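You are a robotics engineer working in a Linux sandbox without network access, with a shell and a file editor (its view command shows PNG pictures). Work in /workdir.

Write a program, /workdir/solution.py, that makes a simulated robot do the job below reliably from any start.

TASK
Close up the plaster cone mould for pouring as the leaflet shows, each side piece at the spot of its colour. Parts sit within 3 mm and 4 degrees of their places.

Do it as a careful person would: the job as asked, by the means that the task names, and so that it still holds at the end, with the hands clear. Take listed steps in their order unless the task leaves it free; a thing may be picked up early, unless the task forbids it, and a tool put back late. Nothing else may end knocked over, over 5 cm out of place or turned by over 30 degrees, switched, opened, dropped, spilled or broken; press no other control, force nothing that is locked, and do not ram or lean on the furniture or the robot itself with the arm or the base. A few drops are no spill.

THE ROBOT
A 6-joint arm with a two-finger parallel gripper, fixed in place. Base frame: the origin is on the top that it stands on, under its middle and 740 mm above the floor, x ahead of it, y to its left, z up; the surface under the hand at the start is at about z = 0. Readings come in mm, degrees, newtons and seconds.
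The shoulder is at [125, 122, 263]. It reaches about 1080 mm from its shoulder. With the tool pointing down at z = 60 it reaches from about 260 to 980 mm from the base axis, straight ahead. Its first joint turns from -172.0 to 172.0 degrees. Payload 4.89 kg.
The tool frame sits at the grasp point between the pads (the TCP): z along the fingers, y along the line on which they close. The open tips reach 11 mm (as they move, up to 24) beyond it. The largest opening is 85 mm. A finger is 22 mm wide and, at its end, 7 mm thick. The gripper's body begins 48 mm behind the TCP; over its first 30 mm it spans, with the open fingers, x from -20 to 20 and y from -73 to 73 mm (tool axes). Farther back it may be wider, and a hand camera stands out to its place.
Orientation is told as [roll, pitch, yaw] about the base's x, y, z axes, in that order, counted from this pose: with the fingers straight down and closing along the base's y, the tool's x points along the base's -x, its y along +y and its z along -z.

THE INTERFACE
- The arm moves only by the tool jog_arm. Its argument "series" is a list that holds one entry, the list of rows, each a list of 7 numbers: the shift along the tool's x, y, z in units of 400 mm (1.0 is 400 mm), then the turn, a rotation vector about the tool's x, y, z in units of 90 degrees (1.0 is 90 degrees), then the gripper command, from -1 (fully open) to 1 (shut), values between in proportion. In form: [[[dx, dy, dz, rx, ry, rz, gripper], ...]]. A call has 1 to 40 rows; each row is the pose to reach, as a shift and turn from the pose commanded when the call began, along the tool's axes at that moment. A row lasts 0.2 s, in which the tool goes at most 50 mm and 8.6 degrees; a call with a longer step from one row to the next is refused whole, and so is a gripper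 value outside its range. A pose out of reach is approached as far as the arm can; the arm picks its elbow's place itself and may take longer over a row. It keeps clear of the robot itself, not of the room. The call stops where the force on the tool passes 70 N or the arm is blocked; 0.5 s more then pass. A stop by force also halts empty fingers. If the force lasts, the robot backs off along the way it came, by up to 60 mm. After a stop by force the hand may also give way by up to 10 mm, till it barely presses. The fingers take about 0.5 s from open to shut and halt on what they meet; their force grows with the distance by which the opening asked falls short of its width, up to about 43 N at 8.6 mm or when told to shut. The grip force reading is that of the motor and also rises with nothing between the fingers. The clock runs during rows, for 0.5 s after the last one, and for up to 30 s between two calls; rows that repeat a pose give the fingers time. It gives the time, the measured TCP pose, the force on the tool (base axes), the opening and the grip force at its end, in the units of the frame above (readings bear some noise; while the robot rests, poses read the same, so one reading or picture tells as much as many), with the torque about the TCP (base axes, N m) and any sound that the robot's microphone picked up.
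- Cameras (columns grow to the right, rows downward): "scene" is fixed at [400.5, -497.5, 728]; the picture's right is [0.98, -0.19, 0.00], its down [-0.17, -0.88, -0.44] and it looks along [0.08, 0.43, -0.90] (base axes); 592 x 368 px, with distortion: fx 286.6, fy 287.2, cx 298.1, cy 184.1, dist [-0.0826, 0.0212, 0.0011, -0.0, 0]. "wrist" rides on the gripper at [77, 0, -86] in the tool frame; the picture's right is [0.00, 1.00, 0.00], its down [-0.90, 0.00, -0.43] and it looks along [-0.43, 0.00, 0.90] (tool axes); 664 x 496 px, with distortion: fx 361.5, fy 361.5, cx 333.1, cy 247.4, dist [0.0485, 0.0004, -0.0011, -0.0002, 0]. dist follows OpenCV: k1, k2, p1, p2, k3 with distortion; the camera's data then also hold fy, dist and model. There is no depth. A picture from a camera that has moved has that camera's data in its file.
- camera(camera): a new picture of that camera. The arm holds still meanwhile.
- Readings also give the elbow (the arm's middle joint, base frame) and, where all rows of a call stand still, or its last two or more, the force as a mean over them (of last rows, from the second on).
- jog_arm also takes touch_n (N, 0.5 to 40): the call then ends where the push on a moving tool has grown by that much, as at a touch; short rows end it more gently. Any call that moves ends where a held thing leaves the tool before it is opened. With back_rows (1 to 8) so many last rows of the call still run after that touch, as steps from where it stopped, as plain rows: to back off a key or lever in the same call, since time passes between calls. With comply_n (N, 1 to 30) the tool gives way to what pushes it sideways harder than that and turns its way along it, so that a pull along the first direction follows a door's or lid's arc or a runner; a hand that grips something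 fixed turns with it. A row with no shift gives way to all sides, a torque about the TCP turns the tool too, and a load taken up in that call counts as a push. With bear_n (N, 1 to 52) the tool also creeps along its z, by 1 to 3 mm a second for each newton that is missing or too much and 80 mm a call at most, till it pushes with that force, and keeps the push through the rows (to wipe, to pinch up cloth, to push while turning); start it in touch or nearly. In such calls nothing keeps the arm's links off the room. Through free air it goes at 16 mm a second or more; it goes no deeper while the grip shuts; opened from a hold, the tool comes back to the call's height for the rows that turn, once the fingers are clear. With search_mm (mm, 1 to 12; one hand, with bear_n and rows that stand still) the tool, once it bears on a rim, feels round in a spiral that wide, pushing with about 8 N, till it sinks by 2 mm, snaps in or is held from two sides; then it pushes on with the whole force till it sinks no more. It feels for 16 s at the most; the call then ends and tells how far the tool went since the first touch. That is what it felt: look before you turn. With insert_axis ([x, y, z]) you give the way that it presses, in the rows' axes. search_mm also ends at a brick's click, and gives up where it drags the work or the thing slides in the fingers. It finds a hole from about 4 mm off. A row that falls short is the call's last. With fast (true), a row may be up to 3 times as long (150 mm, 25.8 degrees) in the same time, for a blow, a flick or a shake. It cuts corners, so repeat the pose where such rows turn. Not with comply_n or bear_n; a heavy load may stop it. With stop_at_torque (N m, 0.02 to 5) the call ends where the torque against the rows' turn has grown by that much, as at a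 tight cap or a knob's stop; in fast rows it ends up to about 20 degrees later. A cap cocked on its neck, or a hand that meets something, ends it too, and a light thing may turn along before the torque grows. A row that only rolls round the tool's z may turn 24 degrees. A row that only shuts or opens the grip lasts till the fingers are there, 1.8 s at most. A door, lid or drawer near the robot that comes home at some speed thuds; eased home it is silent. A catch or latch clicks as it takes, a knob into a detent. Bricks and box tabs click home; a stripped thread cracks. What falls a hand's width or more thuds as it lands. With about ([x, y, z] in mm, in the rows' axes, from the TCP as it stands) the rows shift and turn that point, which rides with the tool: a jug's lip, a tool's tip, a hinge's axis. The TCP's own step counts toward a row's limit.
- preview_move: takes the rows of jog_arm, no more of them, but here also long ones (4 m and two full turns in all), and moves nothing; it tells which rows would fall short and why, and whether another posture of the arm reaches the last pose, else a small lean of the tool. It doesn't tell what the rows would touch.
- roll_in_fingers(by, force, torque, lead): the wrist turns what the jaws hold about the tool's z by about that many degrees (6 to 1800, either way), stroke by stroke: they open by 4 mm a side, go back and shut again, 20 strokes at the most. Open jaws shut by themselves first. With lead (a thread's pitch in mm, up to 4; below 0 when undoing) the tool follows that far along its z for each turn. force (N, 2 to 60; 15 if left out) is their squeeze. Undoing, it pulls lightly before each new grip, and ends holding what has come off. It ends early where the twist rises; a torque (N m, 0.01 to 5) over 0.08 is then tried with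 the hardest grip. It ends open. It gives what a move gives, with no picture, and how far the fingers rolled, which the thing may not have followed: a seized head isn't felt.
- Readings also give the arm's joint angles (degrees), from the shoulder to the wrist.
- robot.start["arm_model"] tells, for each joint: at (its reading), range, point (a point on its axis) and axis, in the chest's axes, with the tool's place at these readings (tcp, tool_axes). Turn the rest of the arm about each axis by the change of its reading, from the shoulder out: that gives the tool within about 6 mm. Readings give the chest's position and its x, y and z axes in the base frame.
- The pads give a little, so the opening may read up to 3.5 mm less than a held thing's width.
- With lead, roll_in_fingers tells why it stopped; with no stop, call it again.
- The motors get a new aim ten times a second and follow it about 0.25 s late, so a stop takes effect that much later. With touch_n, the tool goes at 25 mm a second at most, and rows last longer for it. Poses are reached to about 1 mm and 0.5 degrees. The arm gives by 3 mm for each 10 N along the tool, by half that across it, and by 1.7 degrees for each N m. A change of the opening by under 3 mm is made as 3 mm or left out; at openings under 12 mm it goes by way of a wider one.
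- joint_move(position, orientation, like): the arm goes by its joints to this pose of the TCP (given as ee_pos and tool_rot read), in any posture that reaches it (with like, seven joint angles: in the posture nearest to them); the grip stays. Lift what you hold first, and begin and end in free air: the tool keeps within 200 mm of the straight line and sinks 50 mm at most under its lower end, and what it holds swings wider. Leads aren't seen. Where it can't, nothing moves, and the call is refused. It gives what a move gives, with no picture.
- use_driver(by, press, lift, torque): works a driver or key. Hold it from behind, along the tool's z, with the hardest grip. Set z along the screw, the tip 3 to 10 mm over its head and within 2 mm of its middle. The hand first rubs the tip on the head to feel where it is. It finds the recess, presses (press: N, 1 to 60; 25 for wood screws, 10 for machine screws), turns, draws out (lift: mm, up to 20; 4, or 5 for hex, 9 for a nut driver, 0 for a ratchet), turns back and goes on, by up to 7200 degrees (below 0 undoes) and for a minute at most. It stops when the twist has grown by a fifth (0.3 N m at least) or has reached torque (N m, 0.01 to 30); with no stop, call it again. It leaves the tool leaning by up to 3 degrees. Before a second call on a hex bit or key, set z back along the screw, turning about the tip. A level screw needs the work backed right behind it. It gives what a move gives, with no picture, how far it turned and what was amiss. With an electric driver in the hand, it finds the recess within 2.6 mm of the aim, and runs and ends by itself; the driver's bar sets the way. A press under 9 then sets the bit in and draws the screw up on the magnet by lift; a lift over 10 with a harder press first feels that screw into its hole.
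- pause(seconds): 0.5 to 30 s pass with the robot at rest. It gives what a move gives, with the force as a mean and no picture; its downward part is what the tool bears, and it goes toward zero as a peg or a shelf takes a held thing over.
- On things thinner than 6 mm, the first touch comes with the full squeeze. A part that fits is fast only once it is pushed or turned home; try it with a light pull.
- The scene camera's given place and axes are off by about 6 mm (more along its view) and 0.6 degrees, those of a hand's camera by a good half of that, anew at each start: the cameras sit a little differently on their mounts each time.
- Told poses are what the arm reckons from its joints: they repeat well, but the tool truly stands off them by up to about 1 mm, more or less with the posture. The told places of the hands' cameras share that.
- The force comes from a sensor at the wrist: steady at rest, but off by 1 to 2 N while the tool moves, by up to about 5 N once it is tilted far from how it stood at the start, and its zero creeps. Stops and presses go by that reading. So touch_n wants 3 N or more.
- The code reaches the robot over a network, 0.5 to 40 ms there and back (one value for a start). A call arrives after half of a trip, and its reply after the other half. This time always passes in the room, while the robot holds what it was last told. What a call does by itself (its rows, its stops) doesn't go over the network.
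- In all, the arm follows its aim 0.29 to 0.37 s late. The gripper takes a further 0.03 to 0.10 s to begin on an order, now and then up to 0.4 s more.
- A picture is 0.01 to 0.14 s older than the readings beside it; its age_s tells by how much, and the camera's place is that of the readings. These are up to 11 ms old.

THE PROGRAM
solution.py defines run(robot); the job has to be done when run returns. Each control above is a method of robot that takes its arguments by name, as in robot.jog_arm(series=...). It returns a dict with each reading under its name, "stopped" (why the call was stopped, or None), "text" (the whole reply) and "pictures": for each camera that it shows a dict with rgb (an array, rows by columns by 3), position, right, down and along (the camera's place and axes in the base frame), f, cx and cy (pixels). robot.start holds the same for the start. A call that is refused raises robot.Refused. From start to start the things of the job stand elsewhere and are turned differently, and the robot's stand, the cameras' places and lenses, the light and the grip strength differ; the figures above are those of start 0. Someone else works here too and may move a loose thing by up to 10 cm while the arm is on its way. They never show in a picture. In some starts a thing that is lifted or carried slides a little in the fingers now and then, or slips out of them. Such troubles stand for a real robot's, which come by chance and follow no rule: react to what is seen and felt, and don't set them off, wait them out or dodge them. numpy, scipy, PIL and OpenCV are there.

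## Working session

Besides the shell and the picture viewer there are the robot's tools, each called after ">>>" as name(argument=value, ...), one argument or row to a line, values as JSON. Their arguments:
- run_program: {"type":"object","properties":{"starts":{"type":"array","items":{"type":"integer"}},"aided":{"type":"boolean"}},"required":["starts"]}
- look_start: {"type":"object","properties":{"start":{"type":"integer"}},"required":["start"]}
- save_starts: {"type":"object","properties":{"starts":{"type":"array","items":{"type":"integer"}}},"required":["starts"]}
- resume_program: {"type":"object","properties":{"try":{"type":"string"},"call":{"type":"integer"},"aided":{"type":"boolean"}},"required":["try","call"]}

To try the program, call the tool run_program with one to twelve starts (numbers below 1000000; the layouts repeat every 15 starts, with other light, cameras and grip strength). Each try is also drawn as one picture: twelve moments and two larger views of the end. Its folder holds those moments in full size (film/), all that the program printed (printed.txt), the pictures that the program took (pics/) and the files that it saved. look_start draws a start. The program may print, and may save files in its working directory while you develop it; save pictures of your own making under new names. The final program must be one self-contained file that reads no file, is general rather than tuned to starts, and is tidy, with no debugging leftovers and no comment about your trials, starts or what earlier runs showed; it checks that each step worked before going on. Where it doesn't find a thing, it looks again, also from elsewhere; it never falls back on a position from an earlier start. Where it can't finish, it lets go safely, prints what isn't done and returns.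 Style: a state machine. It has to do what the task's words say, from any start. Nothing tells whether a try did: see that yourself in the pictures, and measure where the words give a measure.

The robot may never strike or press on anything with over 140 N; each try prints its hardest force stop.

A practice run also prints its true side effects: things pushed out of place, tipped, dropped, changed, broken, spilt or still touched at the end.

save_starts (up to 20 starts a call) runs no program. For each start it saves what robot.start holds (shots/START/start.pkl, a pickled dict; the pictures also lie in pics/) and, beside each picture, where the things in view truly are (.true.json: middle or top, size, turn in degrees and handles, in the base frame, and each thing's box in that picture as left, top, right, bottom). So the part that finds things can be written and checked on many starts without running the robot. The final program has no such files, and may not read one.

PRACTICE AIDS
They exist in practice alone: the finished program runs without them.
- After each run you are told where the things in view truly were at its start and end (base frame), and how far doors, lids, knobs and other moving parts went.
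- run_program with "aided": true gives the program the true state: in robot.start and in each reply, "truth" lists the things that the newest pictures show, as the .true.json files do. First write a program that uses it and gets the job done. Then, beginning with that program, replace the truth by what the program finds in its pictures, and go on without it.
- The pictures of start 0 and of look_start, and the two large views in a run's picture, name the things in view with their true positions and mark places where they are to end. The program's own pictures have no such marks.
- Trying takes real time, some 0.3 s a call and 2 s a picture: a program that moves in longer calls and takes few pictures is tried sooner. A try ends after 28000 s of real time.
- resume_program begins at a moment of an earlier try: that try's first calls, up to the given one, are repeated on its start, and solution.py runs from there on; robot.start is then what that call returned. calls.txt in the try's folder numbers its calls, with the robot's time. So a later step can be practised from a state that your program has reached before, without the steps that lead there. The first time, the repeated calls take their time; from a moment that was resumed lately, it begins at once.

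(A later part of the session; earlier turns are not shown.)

```bash
cd /workdir && ls -la . dev src runs | head -100 && cat src/*.py
```

```text
.:
total 36
drwxr-xr-x  8 agent agent 4096 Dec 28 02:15 .
drwxr-xr-x 22 root  root  4096 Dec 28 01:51 ..
drwxr-xr-x  3 agent agent 4096 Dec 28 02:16 dev
drwxr-xr-x  2 agent agent 4096 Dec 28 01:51 pics
drwxr-xr-x 12 agent agent 4096 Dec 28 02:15 runs
drwxr-xr-x 17 agent agent 4096 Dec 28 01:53 shots
-rw-r--r--  1 agent agent 3034 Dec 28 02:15 solution.py
drwxr-xr-x  2 agent agent 4096 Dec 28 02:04 src
drwxr-xr-x  3 agent agent 4096 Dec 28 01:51 start0

dev:
total 140
drwxr-xr-x 3 agent agent 4096 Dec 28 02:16 .
drwxr-xr-x 8 agent agent 4096 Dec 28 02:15 ..
-rw-r--r-- 1 agent agent 2352 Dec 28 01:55 base.py
-rw-r--r-- 1 agent agent 3333 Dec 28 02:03 cal0.py
-rw-r--r-- 1 agent agent 3334 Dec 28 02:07 cal0b.py
-rw-r--r-- 1 agent agent 3333 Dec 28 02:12 cal0c.py
-rw-r--r-- 1 agent agent 3333 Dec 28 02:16 cal0d.py
-rw-r--r-- 1 agent agent 1399 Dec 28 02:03 cal1.py
-rw-r--r-- 1 agent agent 1403 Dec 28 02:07 cal1b.py
-rw-r--r-- 1 agent agent  882 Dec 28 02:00 crop.py
-rw-r--r-- 1 agent agent  476 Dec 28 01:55 ex1.py
-rw-r--r-- 1 agent agent 1639 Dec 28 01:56 ex2.py
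-rw-r--r-- 1 agent agent 1356 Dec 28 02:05 ex3.py
-rw-r--r-- 1 agent agent 1072 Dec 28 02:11 ex4.py
-rw-r--r-- 1 agent agent  457 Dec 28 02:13 ex5.py
-rw-r--r-- 1 agent agent  712 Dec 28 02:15 ex6.py
drwxr-xr-x 2 agent agent 4096 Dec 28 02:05 img
-rw-r--r-- 1 agent agent  176 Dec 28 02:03 m0.npy
-rw-r--r-- 1 agent agent  176 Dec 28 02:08 m13.npy
-rw-r--r-- 1 agent agent  658 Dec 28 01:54 mont.py
-rw-r--r-- 1 agent agent  176 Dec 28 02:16 mz.npy
-rw-r--r-- 1 agent agent  561 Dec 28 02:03 r1.py
-rw-r--r-- 1 agent agent  727 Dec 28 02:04 r2.py
-rw-r--r-- 1 agent agent 5028 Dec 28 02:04 shapefit.py
-rw-r--r-- 1 agent agent 2361 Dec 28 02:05 shapefit2.py
-rw-r--r-- 1 agent agent 1737 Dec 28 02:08 shapefit3.py
-rw-r--r-- 1 agent agent  561 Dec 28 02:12 shapefit4.py
-rw-r--r-- 1 agent agent 5169 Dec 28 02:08 shapefitb.py
-rw-r--r-- 1 agent agent 5029 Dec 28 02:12 shapefitc.py
-rw-r--r-- 1 agent agent 5038 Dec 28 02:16 shapefitd.py
-rw-r--r-- 1 agent agent  781 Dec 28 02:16 t6.py

runs:
total 48
drwxr-xr-x 12 agent agent 4096 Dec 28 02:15 .
drwxr-xr-x  8 agent agent 4096 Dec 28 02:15 ..
drwxr-xr-x  3 agent agent 4096 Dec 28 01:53 002_start1
drwxr-xr-x  4 agent agent 4096 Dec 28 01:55 003_start0
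drwxr-xr-x  4 agent agent 4096 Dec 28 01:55 004_start0
drwxr-xr-x  4 agent agent 4096 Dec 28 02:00 005_start0
drwxr-xr-x  4 agent agent 4096 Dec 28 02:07 006_start13
drwxr-xr-x  4 agent agent 4096 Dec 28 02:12 007_start12
drwxr-xr-x  4 agent agent 4096 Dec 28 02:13 008_start0
drwxr-xr-x  4 agent agent 4096 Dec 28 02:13 008_start14
drwxr-xr-x  4 agent agent 4096 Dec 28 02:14 008_start4
drwxr-xr-x  4 agent agent 4096 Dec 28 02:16 009_start1

src:
total 24
drwxr-xr-x 2 agent agent 4096 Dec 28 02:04 .
drwxr-xr-x 8 agent agent 4096 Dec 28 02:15 ..
-rw-r--r-- 1 agent agent  169 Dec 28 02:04 00_head.py
-rw-r--r-- 1 agent agent 1477 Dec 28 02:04 10_geometry.py
-rw-r--r-- 1 agent agent 4992 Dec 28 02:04 20_mesh.py
import itertools
import math

import cv2
import numpy as np
from scipy import ndimage
from scipy.spatial import ConvexHull
from scipy.spatial.transform import Rotation

# ---------------------------------------------------------------- geometry

X, Y, Z = np.eye(3)


def unit(v):
    v = np.asarray(v, float)
    return v / np.maximum(np.linalg.norm(v, axis=-1, keepdims=True), 1e-12)


def turn(rotvec):
    """Rotation matrix of a rotation vector in degrees."""
    return cv2.Rodrigues(np.radians(np.asarray(rotvec, float)))[0]


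def rotvec_of(matrix):
    return Rotation.from_matrix(matrix[:3, :3]).as_rotvec(degrees=True)


def frame(at=(0, 0, 0), axes=None):
    pose = np.eye(4)
    pose[:3, 3] = at
    if axes is not None:
        pose[:3, :3] = axes
    return pose


def inverse(pose):
    return frame(-pose[:3, :3].T @ pose[:3, 3], pose[:3, :3].T)


def carry(pose, points):
    return np.asarray(points, float) @ pose[:3, :3].T + pose[:3, 3]


def shifted(pose, by):
    return frame(pose[:3, 3] + by, pose[:3, :3])


def heading(degrees):
    return np.array([math.cos(math.radians(degrees)), math.sin(math.radians(degrees)), 0.0])


def bearing(v):
    return math.degrees(math.atan2(v[1], v[0]))


def angle_between(a, b):
    return math.degrees(math.acos(np.clip(unit(a) @ unit(b), -1, 1)))


def wrapped(degrees):
    return (degrees + 180) % 360 - 180


def rotation_onto(a, b):
    """The least rotation that takes direction a to direction b."""
    axis = np.cross(a, b)
    if np.linalg.norm(axis) < 1e-9:
        axis = np.cross(a, X if abs(unit(a)[0]) < 0.9 else Y)
    return turn(unit(axis) * angle_between(a, b))


# ---------------------------------------------------------------- meshes

class Mesh:
    """Triangles of a solid, with sample points on the edges that a picture can show."""

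    def __init__(self):
        self.vertices = np.zeros((0, 3))
        self.faces = []
        self.face_tones = []

    def add(self, points, faces, tone):
        first = len(self.vertices)
        self.vertices = np.vstack([self.vertices, np.reshape(points, (-1, 3))])
        self.faces += [[first + i for i in face] for face in faces]
        self.face_tones += [tone] * len(faces)
        return self

    def sweep(self, grid, tone, full_turn=True):
        """grid[i][j]: point j of a closed profile (up outside, down inside) at station i."""
        n, m = np.shape(grid)[:2]
        faces = [[i * m + j, (i + 1) % n * m + j, (i + 1) % n * m + (j + 1) % m, i * m + (j + 1) % m]
                 for i in range(n if full_turn else n - 1) for j in range(m)]
        if not full_turn:
            for j in range(m // 2 - 1):
                quad = [j, j + 1, m - 2 - j, m - 1 - j]
                faces += [quad, [(n - 1) * m + k for k in quad[::-1]]]
        return self.add(grid, faces, tone)

    def lathe(self, profile, tone, sides=40):
        swell = 2 / (1 + math.cos(math.pi / sides))
        return self.sweep([[heading(360 * i / sides) * r * swell + Z * z for r, z in profile]
                           for i in range(sides)], tone)

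    def box(self, low, high, tone):
        corners = list(itertools.product(*zip(low, high)))
        faces = [[0, 1, 3, 2], [4, 6, 7, 5], [0, 4, 5, 1], [2, 3, 7, 6], [0, 2, 6, 4], [1, 5, 7, 3]]
        return self.add(corners, faces, tone)

    def spot(self, middle, normal, radius, tone):
        axes = rotation_onto(Z, normal)
        rim = [middle + axes @ (heading(15 * i) * radius * 1.004 + 0.1 * Z) for i in range(24)]
        return self.add(rim, [list(range(24))], tone)

    def finish(self, spacing=2.5):
        v = self.vertices
        normals = unit([np.cross(v[f], v[np.roll(f, -1)]).sum(axis=0) for f in self.faces])
        fans = [(f[0], f[k], f[k + 1], i) for i, f in enumerate(self.faces) for k in range(1, len(f) - 1)]
        fans = np.array(fans)
        self.triangles = v[fans[:, :3]]
        self.normals = normals[fans[:, 3]]
        self.tones = np.array(self.face_tones)[fans[:, 3]]
        neighbours = {}
        for i, face in enumerate(self.faces):
            for a, b in zip(face, np.roll(face, -1)):
                neighbours.setdefault((min(a, b), max(a, b)), []).append(i)
        samples = []
        for (a, b), sides in neighbours.items():
            length = np.linalg.norm(v[b] - v[a])
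            bend = angle_between(normals[sides[0]], normals[sides[-1]]) if len(sides) > 1 else 180
            if bend > 0.5 and length > 0.5:
                n = max(1, round(length / spacing))
                samples += [(a, b, sides[0], sides[-1], (k + 0.5) / n, bend > 25) for k in range(n)]
        a, b, left, right, part, crease = np.array(samples).T
        a, b, left, right = (k.astype(int) for k in (a, b, left, right))
        self.sample_at = (a, b, part[:, None])
        self.points = v[a] + (v[b] - v[a]) * part[:, None]
        self.tangents = unit(v[b] - v[a])
        self.sides = normals[left], normals[right]
        self.crease = crease > 0
        self.painted = left == right
        self.middle = (v.min(axis=0) + v.max(axis=0)) / 2
        self.radius = np.linalg.norm(v - self.middle, axis=1).max()
        return self

    def cast(self, eye, points):
        """For the rays from eye through points: the triangle met first (or -1) and how far
        along the way to the point that is."""
        front = np.flatnonzero(((eye - self.triangles[:, 0]) * self.normals).sum(axis=1) > 1e-3)
        a, b, c = (self.triangles[front] - eye).transpose(1, 0, 2)
        volume = (a * np.cross(b, c)).sum(axis=1)[:, None]
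        volume[np.abs(volume) < 1e-6] = -1e-6
        rays = points - eye
        u, v, w = (rays @ (np.cross(p, q) / volume).T for p, q in ((b, c), (c, a), (a, b)))
        nearness = np.where((u >= 0) & (v >= 0) & (w >= 0), u + v + w, 0)
        if not nearness.size:
            return np.full(len(points), -1), np.full(len(points), np.inf)
        best = nearness.argmax(axis=1)
        nearest = nearness[np.arange(len(points)), best]
        return np.where(nearest > 0, front[best], -1), 1 / np.maximum(nearest, 1e-9)

    def hides(self, eye, points, slack=0.7):
        way = np.linalg.norm(points - eye, axis=1)
        return self.cast(eye, points)[1] < 1 - slack / way

    def visible_edges(self, eye):
        """Indices of the samples on creases and on the silhouette, as seen from eye."""
        towards = unit(eye - self.points)
        left, right = ((towards * side).sum(axis=1) for side in self.sides)
        shown = np.flatnonzero(self.crease & (np.maximum(left, right) > 0.08) | (left * right < 0))
        return shown[~self.hides(eye, self.points[shown])]
```

```bash
cd /workdir && cat dev/base.py && cat dev/ex6.py && cat start0/pics/000_scene.json && cat shots/0/pics/*scene*.true.json | head -150
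```

```text
import math, pickle, time
import numpy as np, cv2
from scipy.spatial.transform import Rotation as Rot
R0=np.diag([-1.,1,-1])
CAM_P=np.array([77.,0,-86]); 
def rz(a): 
    a=math.radians(a); return np.array([[math.cos(a),-math.sin(a),0],[math.sin(a),math.cos(a),0],[0,0,1]])
def rpy2R(r): return Rot.from_euler('xyz',r,degrees=True).as_matrix()@R0
def R2rpy(R): return Rot.from_matrix(R@R0.T).as_euler('xyz',degrees=True)
CAM_R=np.array([[0,1,0],[-0.9029,0,-0.4298],[-0.4298,0,0.9029]]).T  # columns right, down, along in tool
class Arm:
    def __init__(s,robot):
        s.r=robot; s.last=robot.start; s.g=-1.; s.sync(); s.shots=[]
    def sync(s):
        s.p=np.array(s.last['ee_pos'],float); s.R=rpy2R(s.last['tool_rot'])
    def go(s,p,R=None,g=None,step=40,turn=8,hold=0,**kw):
        p=np.array(p,float); R=s.R if R is None else R
        if g is not None: s.g=g
        while True:
            d=s.R.T@(p-s.p); rv=Rot.from_matrix(s.R.T@R).as_rotvec(degrees=True)
            n=max(1,math.ceil(max(np.linalg.norm(d)/step,np.linalg.norm(rv)/turn)))
            m=min(n,40-hold)
            rows=[[*(d*k/n/400),*(rv*k/n/90),s.g] for k in range(1,m+1)]
            rows+= [rows[-1]]*hold
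            s.last=s.r.jog_arm(series=[[[float(v) for v in r] for r in rows]],**kw)
            if s.last['stopped']:
                print('STOP',s.last['text']); s.sync(); return False
            s.p=s.p+s.R@d*m/n; s.R=s.R@Rot.from_rotvec(rv*m/n,degrees=True).as_matrix()
            if m==n: return True
    def campose(s,target,dist,az,el,roll=0):
        # camera looks at target, along azimuth az, el degrees below level; picture down = towards the floor / camera
        a,e=math.radians(az),math.radians(el)
        al=np.array([math.cos(a)*math.cos(e),math.sin(a)*math.cos(e),-math.sin(e)])
        right=np.array([-math.sin(a),math.cos(a),0]); down=np.cross(al,right)
        C=np.array([right,down,al]).T@rz(roll)
        R=C@CAM_R.T; u,_,v=np.linalg.svd(R); R=u@v
        return np.array(target)-al*dist-R@CAM_P,R
    def shot(s,tag=None,cam='wrist'):
        r=s.r.camera(camera=cam)
        s.shots.append(dict(tag=tag,pic=r['pictures'][cam],ee=s.last['ee_pos'],rot=s.last['tool_rot'],truth=r.get('truth'),w=s.last['grip_width']))
        return r['pictures'][cam]
    def save(s,name='shots.pkl'):
        pickle.dump(s.shots,open(name,'wb'))
def run(robot):
    a=Arm(robot)
    a.go([532,31,300]); a.go([545,31,80],hold=2)
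    for d in ([0,0,0],)*2+([.3,0,0],)*5+([-.3,0,0],)*4+([0,.3,0],)*4+([0,0,-.4],)*4+([10,0,0],[-10,0,0],[0,10,0],[0,-10,0]):
        a.go(a.p+d); a.shot(a.p.copy())
    a.save()
    a.go([545,31,150]); a.go([430,120,150],g=1,hold=2)
    for step,kw in ((1,dict(touch_n=4)),(2,dict(touch_n=4)),(4,dict(touch_n=4)),(8,dict(touch_n=4)),(1,{})):
        a.go([430,120,36],hold=1); a.go([430,120,16 if kw else 21],step=step,**kw); print(step,kw,a.last['text'].split('\n')[-1], a.last['ee_pos'],a.last['wrist_force'],a.last['stopped'])
        r=robot.pause(seconds=.5); print('   ',r['ee_pos'],r['mean force'])
    a.go([430,120,150])
{"position": [400.5, -497.5, 728.0], "right": [0.9815, -0.1915, 0.0], "down": [-0.172, -0.8815, -0.4398], "along": [0.0842, 0.4316, -0.8981], "f": 286.6, "cx": 298.1, "cy": 184.1, "fy": 287.2, "dist": [-0.0826, 0.0212, 0.0011, -0.0, 0], "model": "radial", "age_s": 0.103}{"time_s": 0.0, "things": [{"name": "mould foot", "centre": [436.0, -413.0, 18.0], "size": [170.0, 170.0, 36.0], "yaw": -173.0, "tilt": 0, "foot_top_z": [0.0, 36.0], "box": [263, 241, 353, 334]}, {"name": "mould tip insert", "centre": [771.0, -205.0, 12.0], "size": [30.0, 30.0, 24.0], "yaw": -60.0, "tilt": 0, "foot_top_z": [0.0, 24.0], "box": [402, 176, 415, 189]}, {"name": "red spotted mould piece", "centre": [269.0, -304.0, 48.0], "size": [55.0, 62.0, 95.0], "yaw": -79.0, "tilt": 0, "foot_top_z": [0.0, 95.0], "box": [214, 231, 247, 270]}, {"name": "blue spotted mould piece", "centre": [596.0, -445.0, 48.0], "size": [49.0, 60.0, 95.0], "yaw": -45.0, "tilt": 0, "foot_top_z": [0.0, 95.0], "box": [360, 268, 398, 297]}, {"name": "yellow spotted mould piece", "centre": [690.0, -259.0, 48.0], "size": [49.0, 48.0, 95.0], "yaw": -152.0, "tilt": 0, "foot_top_z": [0.0, 95.0], "box": [375, 187, 407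, 217]}, {"name": "green spotted mould piece", "centre": [290.0, -435.0, 48.0], "size": [55.0, 48.0, 95.0], "yaw": -153.0, "tilt": 0, "foot_top_z": [0.0, 95.0], "box": [230, 289, 259, 320]}, {"name": "mould hoop", "centre": [91.0, -403.0, 9.0], "size": [156.0, 102.0, 18.0], "yaw": -49.0, "tilt": 0, "foot_top_z": [0.0, 18.0], "box": [134, 281, 191, 339]}, {"name": "mould cover", "centre": [926.0, -334.0, 18.0], "size": [88.0, 88.0, 36.0], "yaw": -109.0, "tilt": 0, "foot_top_z": [0.0, 36.0], "box": [461, 200, 496, 232]}, {"name": "pouring funnel", "centre": [602.0, -262.0, 31.0], "size": [58.0, 55.0, 62.0], "yaw": 98.0, "tilt": 0, "foot_top_z": [0.0, 62.0], "box": [348, 196, 372, 218]}, {"name": "leaflet", "centre": [437.0, -30.0, 133.0], "size": [420.0, 193.0, 265.0], "yaw": 8.0, "tilt": 0, "foot_top_z": [0.0, 265.0], "box": [173, 51, 359, 202]}, {"name": "plaster cone cast", "centre": [870.0, -10.0, 49.0], "size": [67.0, 67.0, 97.0], "yaw": 0.0, "tilt": 0, "foot_top_z": [0.0, 97.0], "box": [403, 104, 426, 134]}]}
```

View /workdir/start0/pics/000_scene.png

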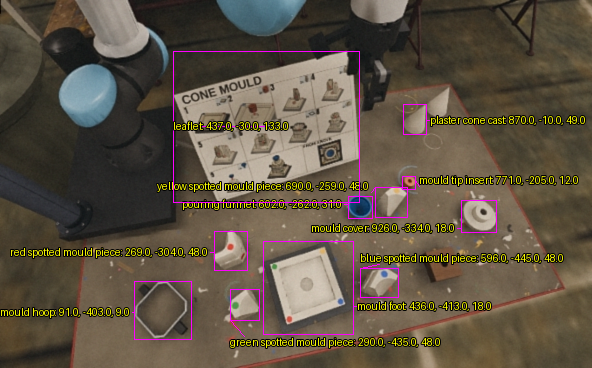

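View /workdir/start0/pics/000_wrist.png

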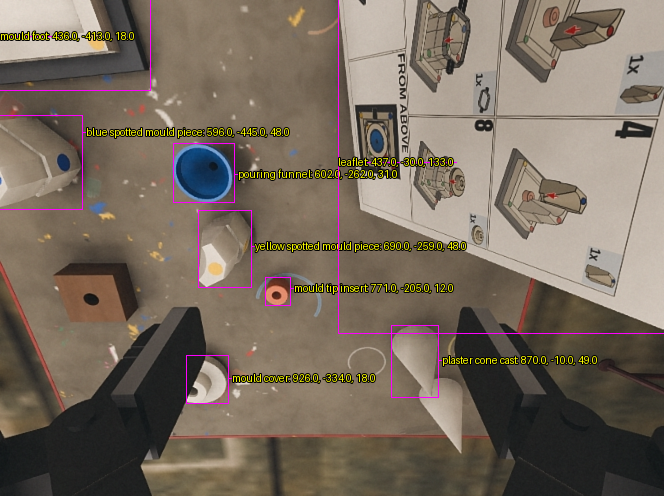

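```bash
cd /workdir && cat dev/shapefit.py dev/shapefit2.py dev/shapefit3.py dev/cal0.py dev/crop.py; ls dev/img; python - <<'E'
import pickle
s=pickle.load(open('shots/0/start.pkl','rb'))
for k,v in s.items():
    if k!='pictures': print(k,v)
print({k:{a:(b if a!='rgb' else b.shape) for a,b in v.items()} for k,v in s['pictures'].items()})
E
```

```text
import pickle,sys
for f in ('00_head','10_geometry','20_mesh'): exec(open(f'/workdir/src/{f}.py').read())
from cal0 import proj,cam,S
from scipy.optimize import least_squares
m0=np.load('/workdir/dev/m0.npy')
def peaks(p,uv,n,R):
    img=p.setdefault('_f',cv2.GaussianBlur(p['rgb'].astype(np.float32),(0,0),.6))
    s=np.arange(-R-1,R+1.01,.5); t=np.stack([-n[:,1],n[:,0]],1); prof=0
    for k in (-1.5,0,1.5):
        q=(uv[:,None]+s[None,:,None]*n[:,None]+k*t[:,None]).astype(np.float32)
        prof=prof+cv2.remap(img,q[...,0],q[...,1],cv2.INTER_LINEAR)/3
    g=np.linalg.norm(prof[:,2:]-prof[:,:-2],axis=2); s=s[1:-1]
    pk=(g[:,1:-1]>=g[:,:-2])&(g[:,1:-1]>g[:,2:])
    sc=np.where(pk,g[:,1:-1],0)*np.exp(-.5*(s[1:-1]/(R*.6))**2); k=sc.argmax(1)+1; i=np.arange(len(k))
    a,b,c=g[i,k-1],g[i,k],g[i,k+1]
    return s[k]+.25*(a-c)/np.minimum(a-2*b+c,-1e-6),np.where(sc.max(1)>0,b,0)
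def fit(build,par,objs,fixed=(),Rs=(5,4,3,2.5,2,2),out=None,show=()):
    # objs: (key,[x,y,yaw],views)
    names=[k for k in par if k not in fixed]; poses=np.array([o[1]+[0.] for o in objs],float); m=m0.copy()
    pose=lambda q:frame([q[0],q[1],q[3]+.2],turn(Z*q[2]))
    for R in Rs:
        J=[];r=[];W=[];tiles=[]
        for oi,(key,_,views) in enumerate(objs):
            M=build(par,key).finish(); a,b,f=M.sample_at; dP=[]
            for k in names:
                v=build({**par,k:par[k]+.01},key).vertices; dP.append((v[a]+(v[b]-v[a])*f-M.points)/.01)
            T=pose(poses[oi])
            for vi in views:
                p=S[vi]['pic']; eye=cam(p,m)[1]; idx=M.visible_edges(carry(inverse(T),eye))
                P=M.points[idx]; uv=proj(p,m,carry(T,P)); t=proj(p,m,carry(T,P+.1*M.tangents[idx]))-uv; t=unit(t); n=np.stack([-t[:,1],t[:,0]],1)
                d,g=peaks(p,uv,n,R); j=np.zeros((len(P),len(names)+4*len(objs)))
                for k in range(len(names)): j[:,k]=((proj(p,m,carry(T,P+.01*dP[k][idx]))-uv)*n).sum(1)/.01
                for k in range(3):
                    q=poses[oi].copy(); q[k]+=.01; j[:,len(names)+4*oi+k]=((proj(p,m,carry(pose(q),P))-uv)*n).sum(1)/.01
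                J.append(j); r.append(d); W.append(np.where(g>3,g/(g+10),0))
                if vi in show:
                    lo=np.floor(uv.min(0)).astype(int)-8; sz=int(np.ptp(uv,axis=0).max())+16; s=600/sz
                    im=cv2.warpAffine(p['rgb'][:,:,::-1],np.array([[s,0,-s*lo[0]],[0,s,-s*lo[1]]]),(600,600),flags=cv2.INTER_CUBIC); im=(255*(im/255.)**.75).astype(np.uint8)
                    for u in (uv-lo)*s: cv2.circle(im,(int(u[0]*8),int(u[1]*8)),7,(255,0,255),-1,cv2.LINE_AA,3)
                    tiles.append(im[::-1,::-1])
        J=np.vstack(J);r=np.concatenate(r);W=np.concatenate(W);x=np.zeros(J.shape[1])
        for _ in range(8):
            e=r-J@x; w=W/(1+(e/(.2*R))**2); x=np.linalg.solve(J.T@(J*w[:,None])+np.eye(len(x))*2,J.T@(w*r))
        for k,dx in zip(names,x): par[k]+=dx
        poses+=x[len(names):].reshape(-1,4)
    print({k:round(float(v),2) for k,v in par.items()},'med',np.median(np.abs(e[W>0])).round(3)); print(poses.round(2))
    if out: cv2.imwrite(out,np.hstack(tiles) if len(tiles)<4 else np.vstack([np.hstack(tiles[:len(tiles)//2]),np.hstack(tiles[len(tiles)//2:])]))
    return par,poses
def piece(p,key):
    q=['red','blue','yellow','green'].index(key); a0=p[f'a{q}']; a1=p[f'a{(q+1)%4}']+(360 if q==3 else 0); mid=45+90*q
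    lev=[(0,p['w0'],p['c0'],p['rn']),(p['zb'],p['w1'],p['c1'],p['rn']),(p['zn']-.01,p['w1'],p['c1'],p['rn']),(p['zn'],p['w1'],p['c1'],None),(p['z1'],p['w1'],p['c1'],None),(p['z2'],p['w2'],p['c2'],None),(p['z3'],p['w2b'],p['c2b'],None),(p['H'],p['w3'],p['c3'],None)]
    outer=[];inner=[];Rq=turn(Z*90*q)
    for z,w,c,r in lev:
        r=r or p['r0']+(p['r1']-p['r0'])*(z-p['zn'])/(p['H']-p['zn']); k=c*2**.5-w
        b0,b1=np.radians([a0-90*q,a1-90*q]); g=p['gap']
        cs=np.array([[w,w*np.tan(b0)+g],[w,k],[k,w],[w/np.tan(b1)+g,w]]); u=np.arange(13)/4
        outer.append(np.c_[np.interp(u,range(4),cs[:,0]),np.interp(u,range(4),cs[:,1]),np.full(13,z)]@Rq.T)
        an=np.linspace(b0+g/r,b1-g/r,13); inner.append(np.c_[r*np.cos(an),r*np.sin(an),np.full(13,z)]@Rq.T)
    M=Mesh().sweep(np.array(outer+inner[::-1]).transpose(1,0,2),0,False)
    M.spot(heading(mid)*p['sr']+Z*p['H'],Z,p['s1'],1); M.spot(heading(mid)*p['c1']+Z*p['sz'],heading(mid),p['s2'],1)
    return M
if __name__=='__main__':
    par=dict(a0=-13,a1=96,a2=192.5,a3=264.5,w0=49,c0=59,zb=2,w1=50,c1=60,zn=16.5,rn=15.6,z1=50,z2=53,w2=47.3,c2=57,w2b=47.3,c2b=57,z3=72,w3=44.4,c3=53.3,r0=6.3,r1=33.5,H=95,gap=.2,sr=43,s1=7.5,s2=9,sz=25)
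    objs=[]
    for key,spot,yaw,v in (('red',(282.31,-310.48),-79,range(39,50)),('blue',(599.42,-434.28),-45,range(6,17)),('yellow',(691.74,-252.61),-152,range(17,28)),('green',(279.68,-434.67),-153,range(28,39))):
        q=['red','blue','yellow','green'].index(key); o=np.array([*spot,0])-43*heading(yaw+45+90*q); objs.append((key,[o[0],o[1],yaw],list(v)))
    fit(piece,par,objs,Rs=(6,5,4,3,3,2.5,2,2,2),out='img/z.png',show=(9,7,30,33,40,18))
from shapefit import *
def square(w,z): return [[w,-w,z],[w,w,z],[-w,w,z],[-w,-w,z]]
def foot(p,key):
    M=Mesh().box((-p['pw'],-p['pw'],0),(p['pw'],p['pw'],p['pz']),2)
    prof=[(p['w'],p['pz']),(p['w'],p['H']),(p['i2'],p['H']),(p['i1'],p['z2']),(p['i1'],p['fz'])]
    M.sweep(np.array([square(*q) for q in prof]).transpose(1,0,2),0)
    M.lathe([(p['hr'],p['fz']),(p['hr'],p['hz']),(0.1,p['hz']),(0.1,p['pz']+1),(p['hr']+25,p['pz']+1),(p['hr']+25,p['fz']-.01)],0)
    for q in range(4): M.spot(heading(45+90*q)*p['sr']*2**.5+Z*p['H'],Z,p['s'],1)
    return M
def octagon(w,c,z):
    k=c*2**.5-w
    return [turn(Z*90*q)@v for q in range(4) for v in ([w,k,z],[k,w,z])]
def hoop(p,key):
    prof=[(p['wo'],p['co'],0),(p['wo'],p['co'],p['H']),(p['wi'],p['ci'],p['H']),(p['wi'],p['ci'],p['zc']),(p['wb'],p['cb'],0)]
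    M=Mesh().sweep(np.array([octagon(*q) for q in prof]).transpose(1,0,2),0)
    M.box((p['wo'],-p['lw'],p['l0']),(p['L'],p['lw'],p['l1']),2).box((-p['L'],-p['lw'],p['l0']),(-p['wo'],p['lw'],p['l1']),2)
    return M
def lathe(prof): return lambda p,key: Mesh().lathe([(p.get(r,r) if isinstance(r,str) else r,p[z] if isinstance(z,str) else z) for r,z in prof],0)
tiles=[]
def go(*a,**k):
    fit(*a,out='img/t.png',**k); tiles.append(cv2.imread('img/t.png'))
go(foot,dict(pw=85,pz=12,w=68,H=36,i2=54,i1=51.5,z2=32,fz=26,hr=16,hz=18,sr=60,s=6.5),[('f',[435.1,-413.4,-173.4],range(6))],show=(0,5),Rs=(6,5,4,3,3,2.5,2,2,2))
go(hoop,dict(wo=51,co=61,wi=48,ci=57.5,H=18,zc=4,wb=49,cb=59,lw=9,l0=1,l1=17,L=78),[('h',[91,-403,-49],range(50,56))],show=(50,53),Rs=(6,5,4,3,3,2.5,2,2,2))
go(lathe([(30,0),(31,'z0'),('R','z0'),('R','z1'),('R2','z2'),('K','z2'),('K','H'),('b2','H'),('b','z3'),('b',0)]),dict(z0=6,R=44,z1=16,R2=43,z2=18,K=21,H=36,b2=9.5,b=7.5,z3=33),[('c',[926,-334,0],range(68,73))],show=(69,71),Rs=(6,5,4,3,3,2.5,2,2,2))
go(lathe([('s0',0),('s1','z1'),('R','z2'),('R','H'),('Ri','H'),('Ri','z3'),('si','z4'),('si',0)]),dict(s0=6,s1=7,z1=22,R=27.5,z2=52,H=62,Ri=24.5,z3=52,si=4,z4=23),[('c',[602,-262,0],range(56,62))],show=(58,),Rs=(6,5,4,3,3,2.5,2,2,2))
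go(lathe([('R',0),('R','H'),('Ri','H'),(1,6),(1,0)]),dict(R=15,H=24,Ri=6.3),[('c',[771,-205,0],range(62,68))],show=(63,),Rs=(6,5,4,3,3,2.5,2,2,2))
o=np.hstack(tiles); cv2.imwrite('img/z.png',cv2.resize(np.vstack([o[:,:2400],o[:,2400:]]),None,fx=.8,fy=.8,interpolation=cv2.INTER_AREA))
from shapefitb import *
src=open('shapefit2.py').read(); exec(src[src.index('def square'):src.index('go(foot')])
def foot(p,key):
    M=Mesh().box((-p['pw'],-p['pw'],0),(p['pw'],p['pw'],p['pz']),2)
    prof=[(p['w'],p['pz']),(p['w'],p['H']),(p['i2'],p['H']),(p['i1'],p['z2']),(p['i1'],p['fz'])]
    M.sweep(np.array([square(*q) for q in prof]).transpose(1,0,2),0)
    M.lathe([(66,p['fz']-1),(66,p['fz']),(p['hr'],p['fz']),(p['hr'],p['hz']),(0.1,p['hz']),(0.1,p['pz']+1)],0)
    for q in range(4): M.spot(heading(45+90*q)*p['sr']*2**.5+Z*p['H'],Z,p['s'],1)
    return M
par=dict(pw=85,pz=14,w=68,H=36,i2=54,i1=51,z2=32,fz=28,hr=15.6,hz=20,sr=60,s=6.7)
_,q=fit(foot,par,[('f',[271,472,101],[0,1,2,3,4,5,14])],Rs=(12,10,8,6,5,4,3,3),fixed=list(par),mount=True)
go(foot,par,[('f',list(q[0,:3]),[0,1,2,3,4,5,14])],show=(2,3),Rs=(4,3,3,2.5,2,2,2),mount=True,fixed=('H','w'))
L=lathe([('s0',0),('s1','z0'),('s1','z1'),('n','z1'),('R2','z2'),('R','H'),('Ri','H'),('Ri2','z3'),(4.4,24),(4,0)])
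def fun(p,key):
    M=L(p,key); M.vertices=(M.vertices-31*Z)@turn(Y*p['tilt']).T+Z*p['lift']; return M
par=dict(s0=6,s1=7.5,z0=3,z1=22,n=12,R2=28,R=29,z2=52,H=62,Ri=25.9,Ri2=25.5,z3=51,tilt=68,lift=17)
_,q=fit(fun,par,[('c',[442,702,-68],range(6,10))],Rs=(14,12,10,8,6,5,4,3,3),fixed=list(par)[:-2])
go(fun,par,[('c',list(q[0,:3]),range(6,10))],show=(6,9),Rs=(4,4,3,3,2.5,2,2,2),fixed=('H',))
go(lathe([(30,0),(31,'z0'),('R','z0'),('R','z1'),('R2','z2'),('K','z2'),('K','z4'),('K2','H'),('b2','H'),('b','z3'),('b',0)]),dict(z0=6,R=44,z1=16.5,R2=43,z2=17.5,K=21,K2=20.3,z4=35,H=36,b2=10,b=8.5,z3=34),[('c',[185,800,0],range(10,13))],show=(10,12),Rs=(6,5,4,3,3,2.5,2,2,2))
o=np.hstack(tiles); cv2.imwrite('img/z.png',np.vstack([o[:,:1800],o[:,1800:]]))
import pickle,cv2,numpy as np
from scipy.spatial.transform import Rotation as Rot
from scipy.optimize import least_squares
from scipy import ndimage as ndi
S=pickle.load(open('/workdir/runs/005_start0/shots.pkl','rb'))
def cam(p,m):
    R=np.array([p['right'],p['down'],p['along']]).T; u,_,v=np.linalg.svd(R); R=u@v
    return R@Rot.from_rotvec(m[3:6],degrees=True).as_matrix(), p['position']+R@m[:3]
def proj(p,m,X):
    R,t=cam(p,m); c=(X-t)@R; x=c[...,0]/c[...,2]; y=c[...,1]/c[...,2]; k1,k2,p1,p2,k3=p['dist']; r=x*x+y*y
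    d=1+k1*r+k2*r*r+k3*r**3
    return np.stack([p['f']*(x*d+2*p1*x*y+p2*(r+2*x*x))+p['cx'],p['fy']*(y*d+p1*(r+2*y*y)+2*p2*x*y)+p['cy']],-1)
def ray(p,m,uv):
    K=np.array([[p['f'],0,p['cx']],[0,p['fy'],p['cy']],[0,0,1]])
    q=cv2.undistortPoints(np.array(uv,float).reshape(-1,1,2),K,np.array(p['dist'])).reshape(-1,2)
    R,t=cam(p,m); return t,np.c_[q,np.ones(len(q))]@R.T
def onz(p,m,uv,z):
    t,d=ray(p,m,uv); return t+d*((z-t[2])/d[:,2:])
def rect(p,m,o,ex,ey,w,h,s):
    g=np.mgrid[0:h,0:w]/s
    uv=proj(p,m,o+g[1][...,None]*ex+g[0][...,None]*ey).astype(np.float32)
    return cv2.remap(p['rgb'],uv[...,0],uv[...,1],cv2.INTER_CUBIC)[:,:,::-1].copy()
if __name__=='__main__':
    obs=[]
    H={'red':0,'yellow':22,'green':65,'blue':110}
    for i,s in enumerate(S):
        p=s['pic']; rgb=p['rgb']; hsv=cv2.cvtColor(rgb,cv2.COLOR_RGB2HSV).astype(int)
        for c,h in H.items():
            dh=np.abs((hsv[...,0]-h+90)%180-90); mk=(dh<11)&(hsv[...,1]>(95 if c=='yellow' else 80))&(hsv[...,2]>70)
            lab,n=ndi.label(mk)
            for k,sl in enumerate(ndi.find_objects(lab)):
                b=lab==k+1
                if not 150<b.sum()<1500: continue
                ring=ndi.binary_dilation(b,iterations=4)&~ndi.binary_dilation(b,iterations=2)
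                core=ndi.binary_erosion(b,iterations=2)
                if core.sum()<20: continue
                y,x=np.nonzero(b); cov=np.cov(x,y); fill=b.sum()/(4*np.pi*np.sqrt(np.linalg.det(cov)))
                if fill<.985: continue
                ch={'red':1,'yellow':2,'green':0,'blue':0}[c]
                bg=np.median(rgb[ring][:,ch]); fg=np.median(rgb[core][:,ch])
                w=np.clip((bg-rgb[...,ch].astype(float))/(bg-fg),0,1)*ndi.binary_dilation(b,iterations=1); w[core]=1
                cy,cx=ndi.center_of_mass(w)
                obs.append((i,c,cx,cy,w.sum()))
    P={'red':(269,-304),'blue':(596,-445),'yellow':(690,-259),'green':(290,-435)}
    pts={};use=[]
    m=np.zeros(6)
    for i,c,x,y,A in obs:
        a=onz(S[i]['pic'],m,[(x,y)],95)[0]; b=onz(S[i]['pic'],m,[(x,y)],36)[0]
        if np.hypot(*(a[:2]-P[c]))<30 and S[i]['tag'].startswith(c): key=c+'T'; pts.setdefault(key,a)
        elif abs(np.hypot(b[0]-436,b[1]+413)-88)<14 and i<6: key=c+'F'; pts.setdefault(key,b)
        else: continue
        use.append((i,key,x,y))
    keys=list(pts); print(len(use),keys)
    def res(v):
        return np.concatenate([proj(S[i]['pic'],v[:6],v[6+3*keys.index(k):9+3*keys.index(k)])-(x,y) for i,k,x,y in use])
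    m=np.load("m0.npy"); r=least_squares(lambda v:res(np.r_[m,v]),np.concatenate([pts[k] for k in keys]),loss="soft_l1",f_scale=.5); r.x=np.r_[m,r.x]
    print(r.x[:6].round(3),np.sqrt(np.mean(r.fun**2)),np.median(np.abs(r.fun)))
    for j,k in enumerate(keys): print(k,r.x[6+3*j:9+3*j].round(2))

import pickle,cv2,numpy as np,sys
def montage(S,out,half=150,cols=6,scale=1.,gamma=.75,idx=None):
    t=[]
    for k,s in enumerate(S):
        im=s['pic']['rgb'][::-1,::-1,::-1]
        c=im[248-half:248+half,332-half:332+half].copy()
        c=cv2.resize(c,None,fx=scale,fy=scale,interpolation=cv2.INTER_CUBIC)
        c=(255*(c/255.)**gamma).astype(np.uint8)
        cv2.putText(c,str(idx[k] if idx else k),(5,20),0,.6,(0,255,255),2); t.append(c)
    while len(t)%cols: t.append(t[0]*0)
    cv2.imwrite(out,np.vstack([np.hstack(t[i:i+cols]) for i in range(0,len(t),cols)]))
if __name__=='__main__':
    S=pickle.load(open('/workdir/runs/005_start0/shots.pkl','rb'))
    for n in ('red','blue','yellow','green'):
        idx=[i for i,s in enumerate(S) if s['tag'].startswith(n)]
        montage([S[i] for i in idx],f'/workdir/dev/img/p_{n}.png',half=125,cols=4,scale=1.8,idx=idx)
leaf.png
leaf_all.png
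m_scene0.png
m_scene1.png
m_wrist0.png
m_wrist1.png
p_blue.png
p_green.png
p_red.png
p_yellow.png
t.png
z.png
z2.png
z3.png
stopped None
text t: 0.0
ee_pos: [588.2, -132.0, 336.9]
tool_rot: [0.0, 0.0, 0.0]
wrist_force: [0.0, 0.0, 0.0]
torque: [0.0, 0.0, 0.0]
grip_width: 85.1
grip_force: 0.0
joint angles: [-28.3, 6.8, 0.0, 98.9, 105.7, 90.0, -28.3]
elbow: [108.1, -18.0, 684.9]
chest position: [-0.0, -0.0, 263.1]
chest axes: [[1.0, 0.0, 0.0], [0.0, 1.0, 0.0], [0.0, 0.0, 1.0]]
t 0.0
ee_pos [588.2, -132.0, 336.9]
tool_rot [0.0, 0.0, 0.0]
wrist_force [0.0, 0.0, 0.0]
torque [0.0, 0.0, 0.0]
grip_width 85.1
grip_force 0.0
joint angles [-28.3, 6.8, 0.0, 98.9, 105.7, 90.0, -28.3]
elbow [108.1, -18.0, 684.9]
chest position [-0.0, -0.0, 263.1]
chest axes [[1.0, 0.0, 0.0], [0.0, 1.0, 0.0], [0.0, 0.0, 1.0]]
arm_model {'at': [-28.27, 6.84, 0.0, 98.89, 105.71, 90.0, -28.28], 'range': [[-170.0, 170.0], [-95.0, 112.0], [0.0, 0.0], [2.0, 164.0], [-66.0, 273.0], [-170.0, 170.0], [-175.0, 175.0]], 'point': [[60.0, 0.0, 0.0], [125.4, 121.5, 0.0], [125.4, 121.5, 0.0], [107.9, -17.8, 422.0], [440.2, -196.5, 315.8], [500.4, -84.7, 315.8], [588.4, -132.0, 215.7]], 'axis': [[0.0, 0.0, 1.0], [0.4736, 0.8807, 0.0], [0.0, 0.0, 0.0], [0.4736, 0.8807, 0.0], [-0.4736, -0.8807, 0.0], [-0.8807, 0.4736, 0.0003], [-0.0003, 0.0001, -1.0]], 'slides': [False, False, False, False, False, False, False], 'tcp': [588.4, -132.0, 73.7], 'tool_axes': [[-1.0, -0.0002, 0.0003], [-0.0002, 1.0, 0.0001], [-0.0003, 0.0001, -1.0]]}
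{'scene': {'position': array([ 400.5, -497.5,  728. ]), 'right': array([ 0.9815, -0.1915,  0.    ]), 'down': array([-0.172 , -0.8815, -0.4398]), 'along': array([ 0.0842,  0.4316, -0.8981]), 'f': 286.6, 'cx': 298.1, 'cy': 184.1, 'fy': 287.2, 'dist': array([-0.0826,  0.0212,  0.0011, -0.    ,  0.    ]), 'model': 'radial', 'age_s': 0.103, 'rgb': (368, 592, 3)}, 'wrist': {'position': array([ 511.4, -132.5,  423.1]), 'right': array([-9.e-04,  1.e+00, -2.e-04]), 'down': array([9.029e-01, 9.000e-04, 4.298e-01]), 'along': array([ 4.298e-01,  3.000e-04, -9.029e-01]), 'f': 361.5, 'cx': 333.1, 'cy': 247.4, 'fy': 361.5, 'dist': array([ 0.0485,  0.0004, -0.0011, -0.0002,  0.    ]), 'model': 'radial', 'age_s': 0.13, 'rgb': (496, 664, 3)}}
```

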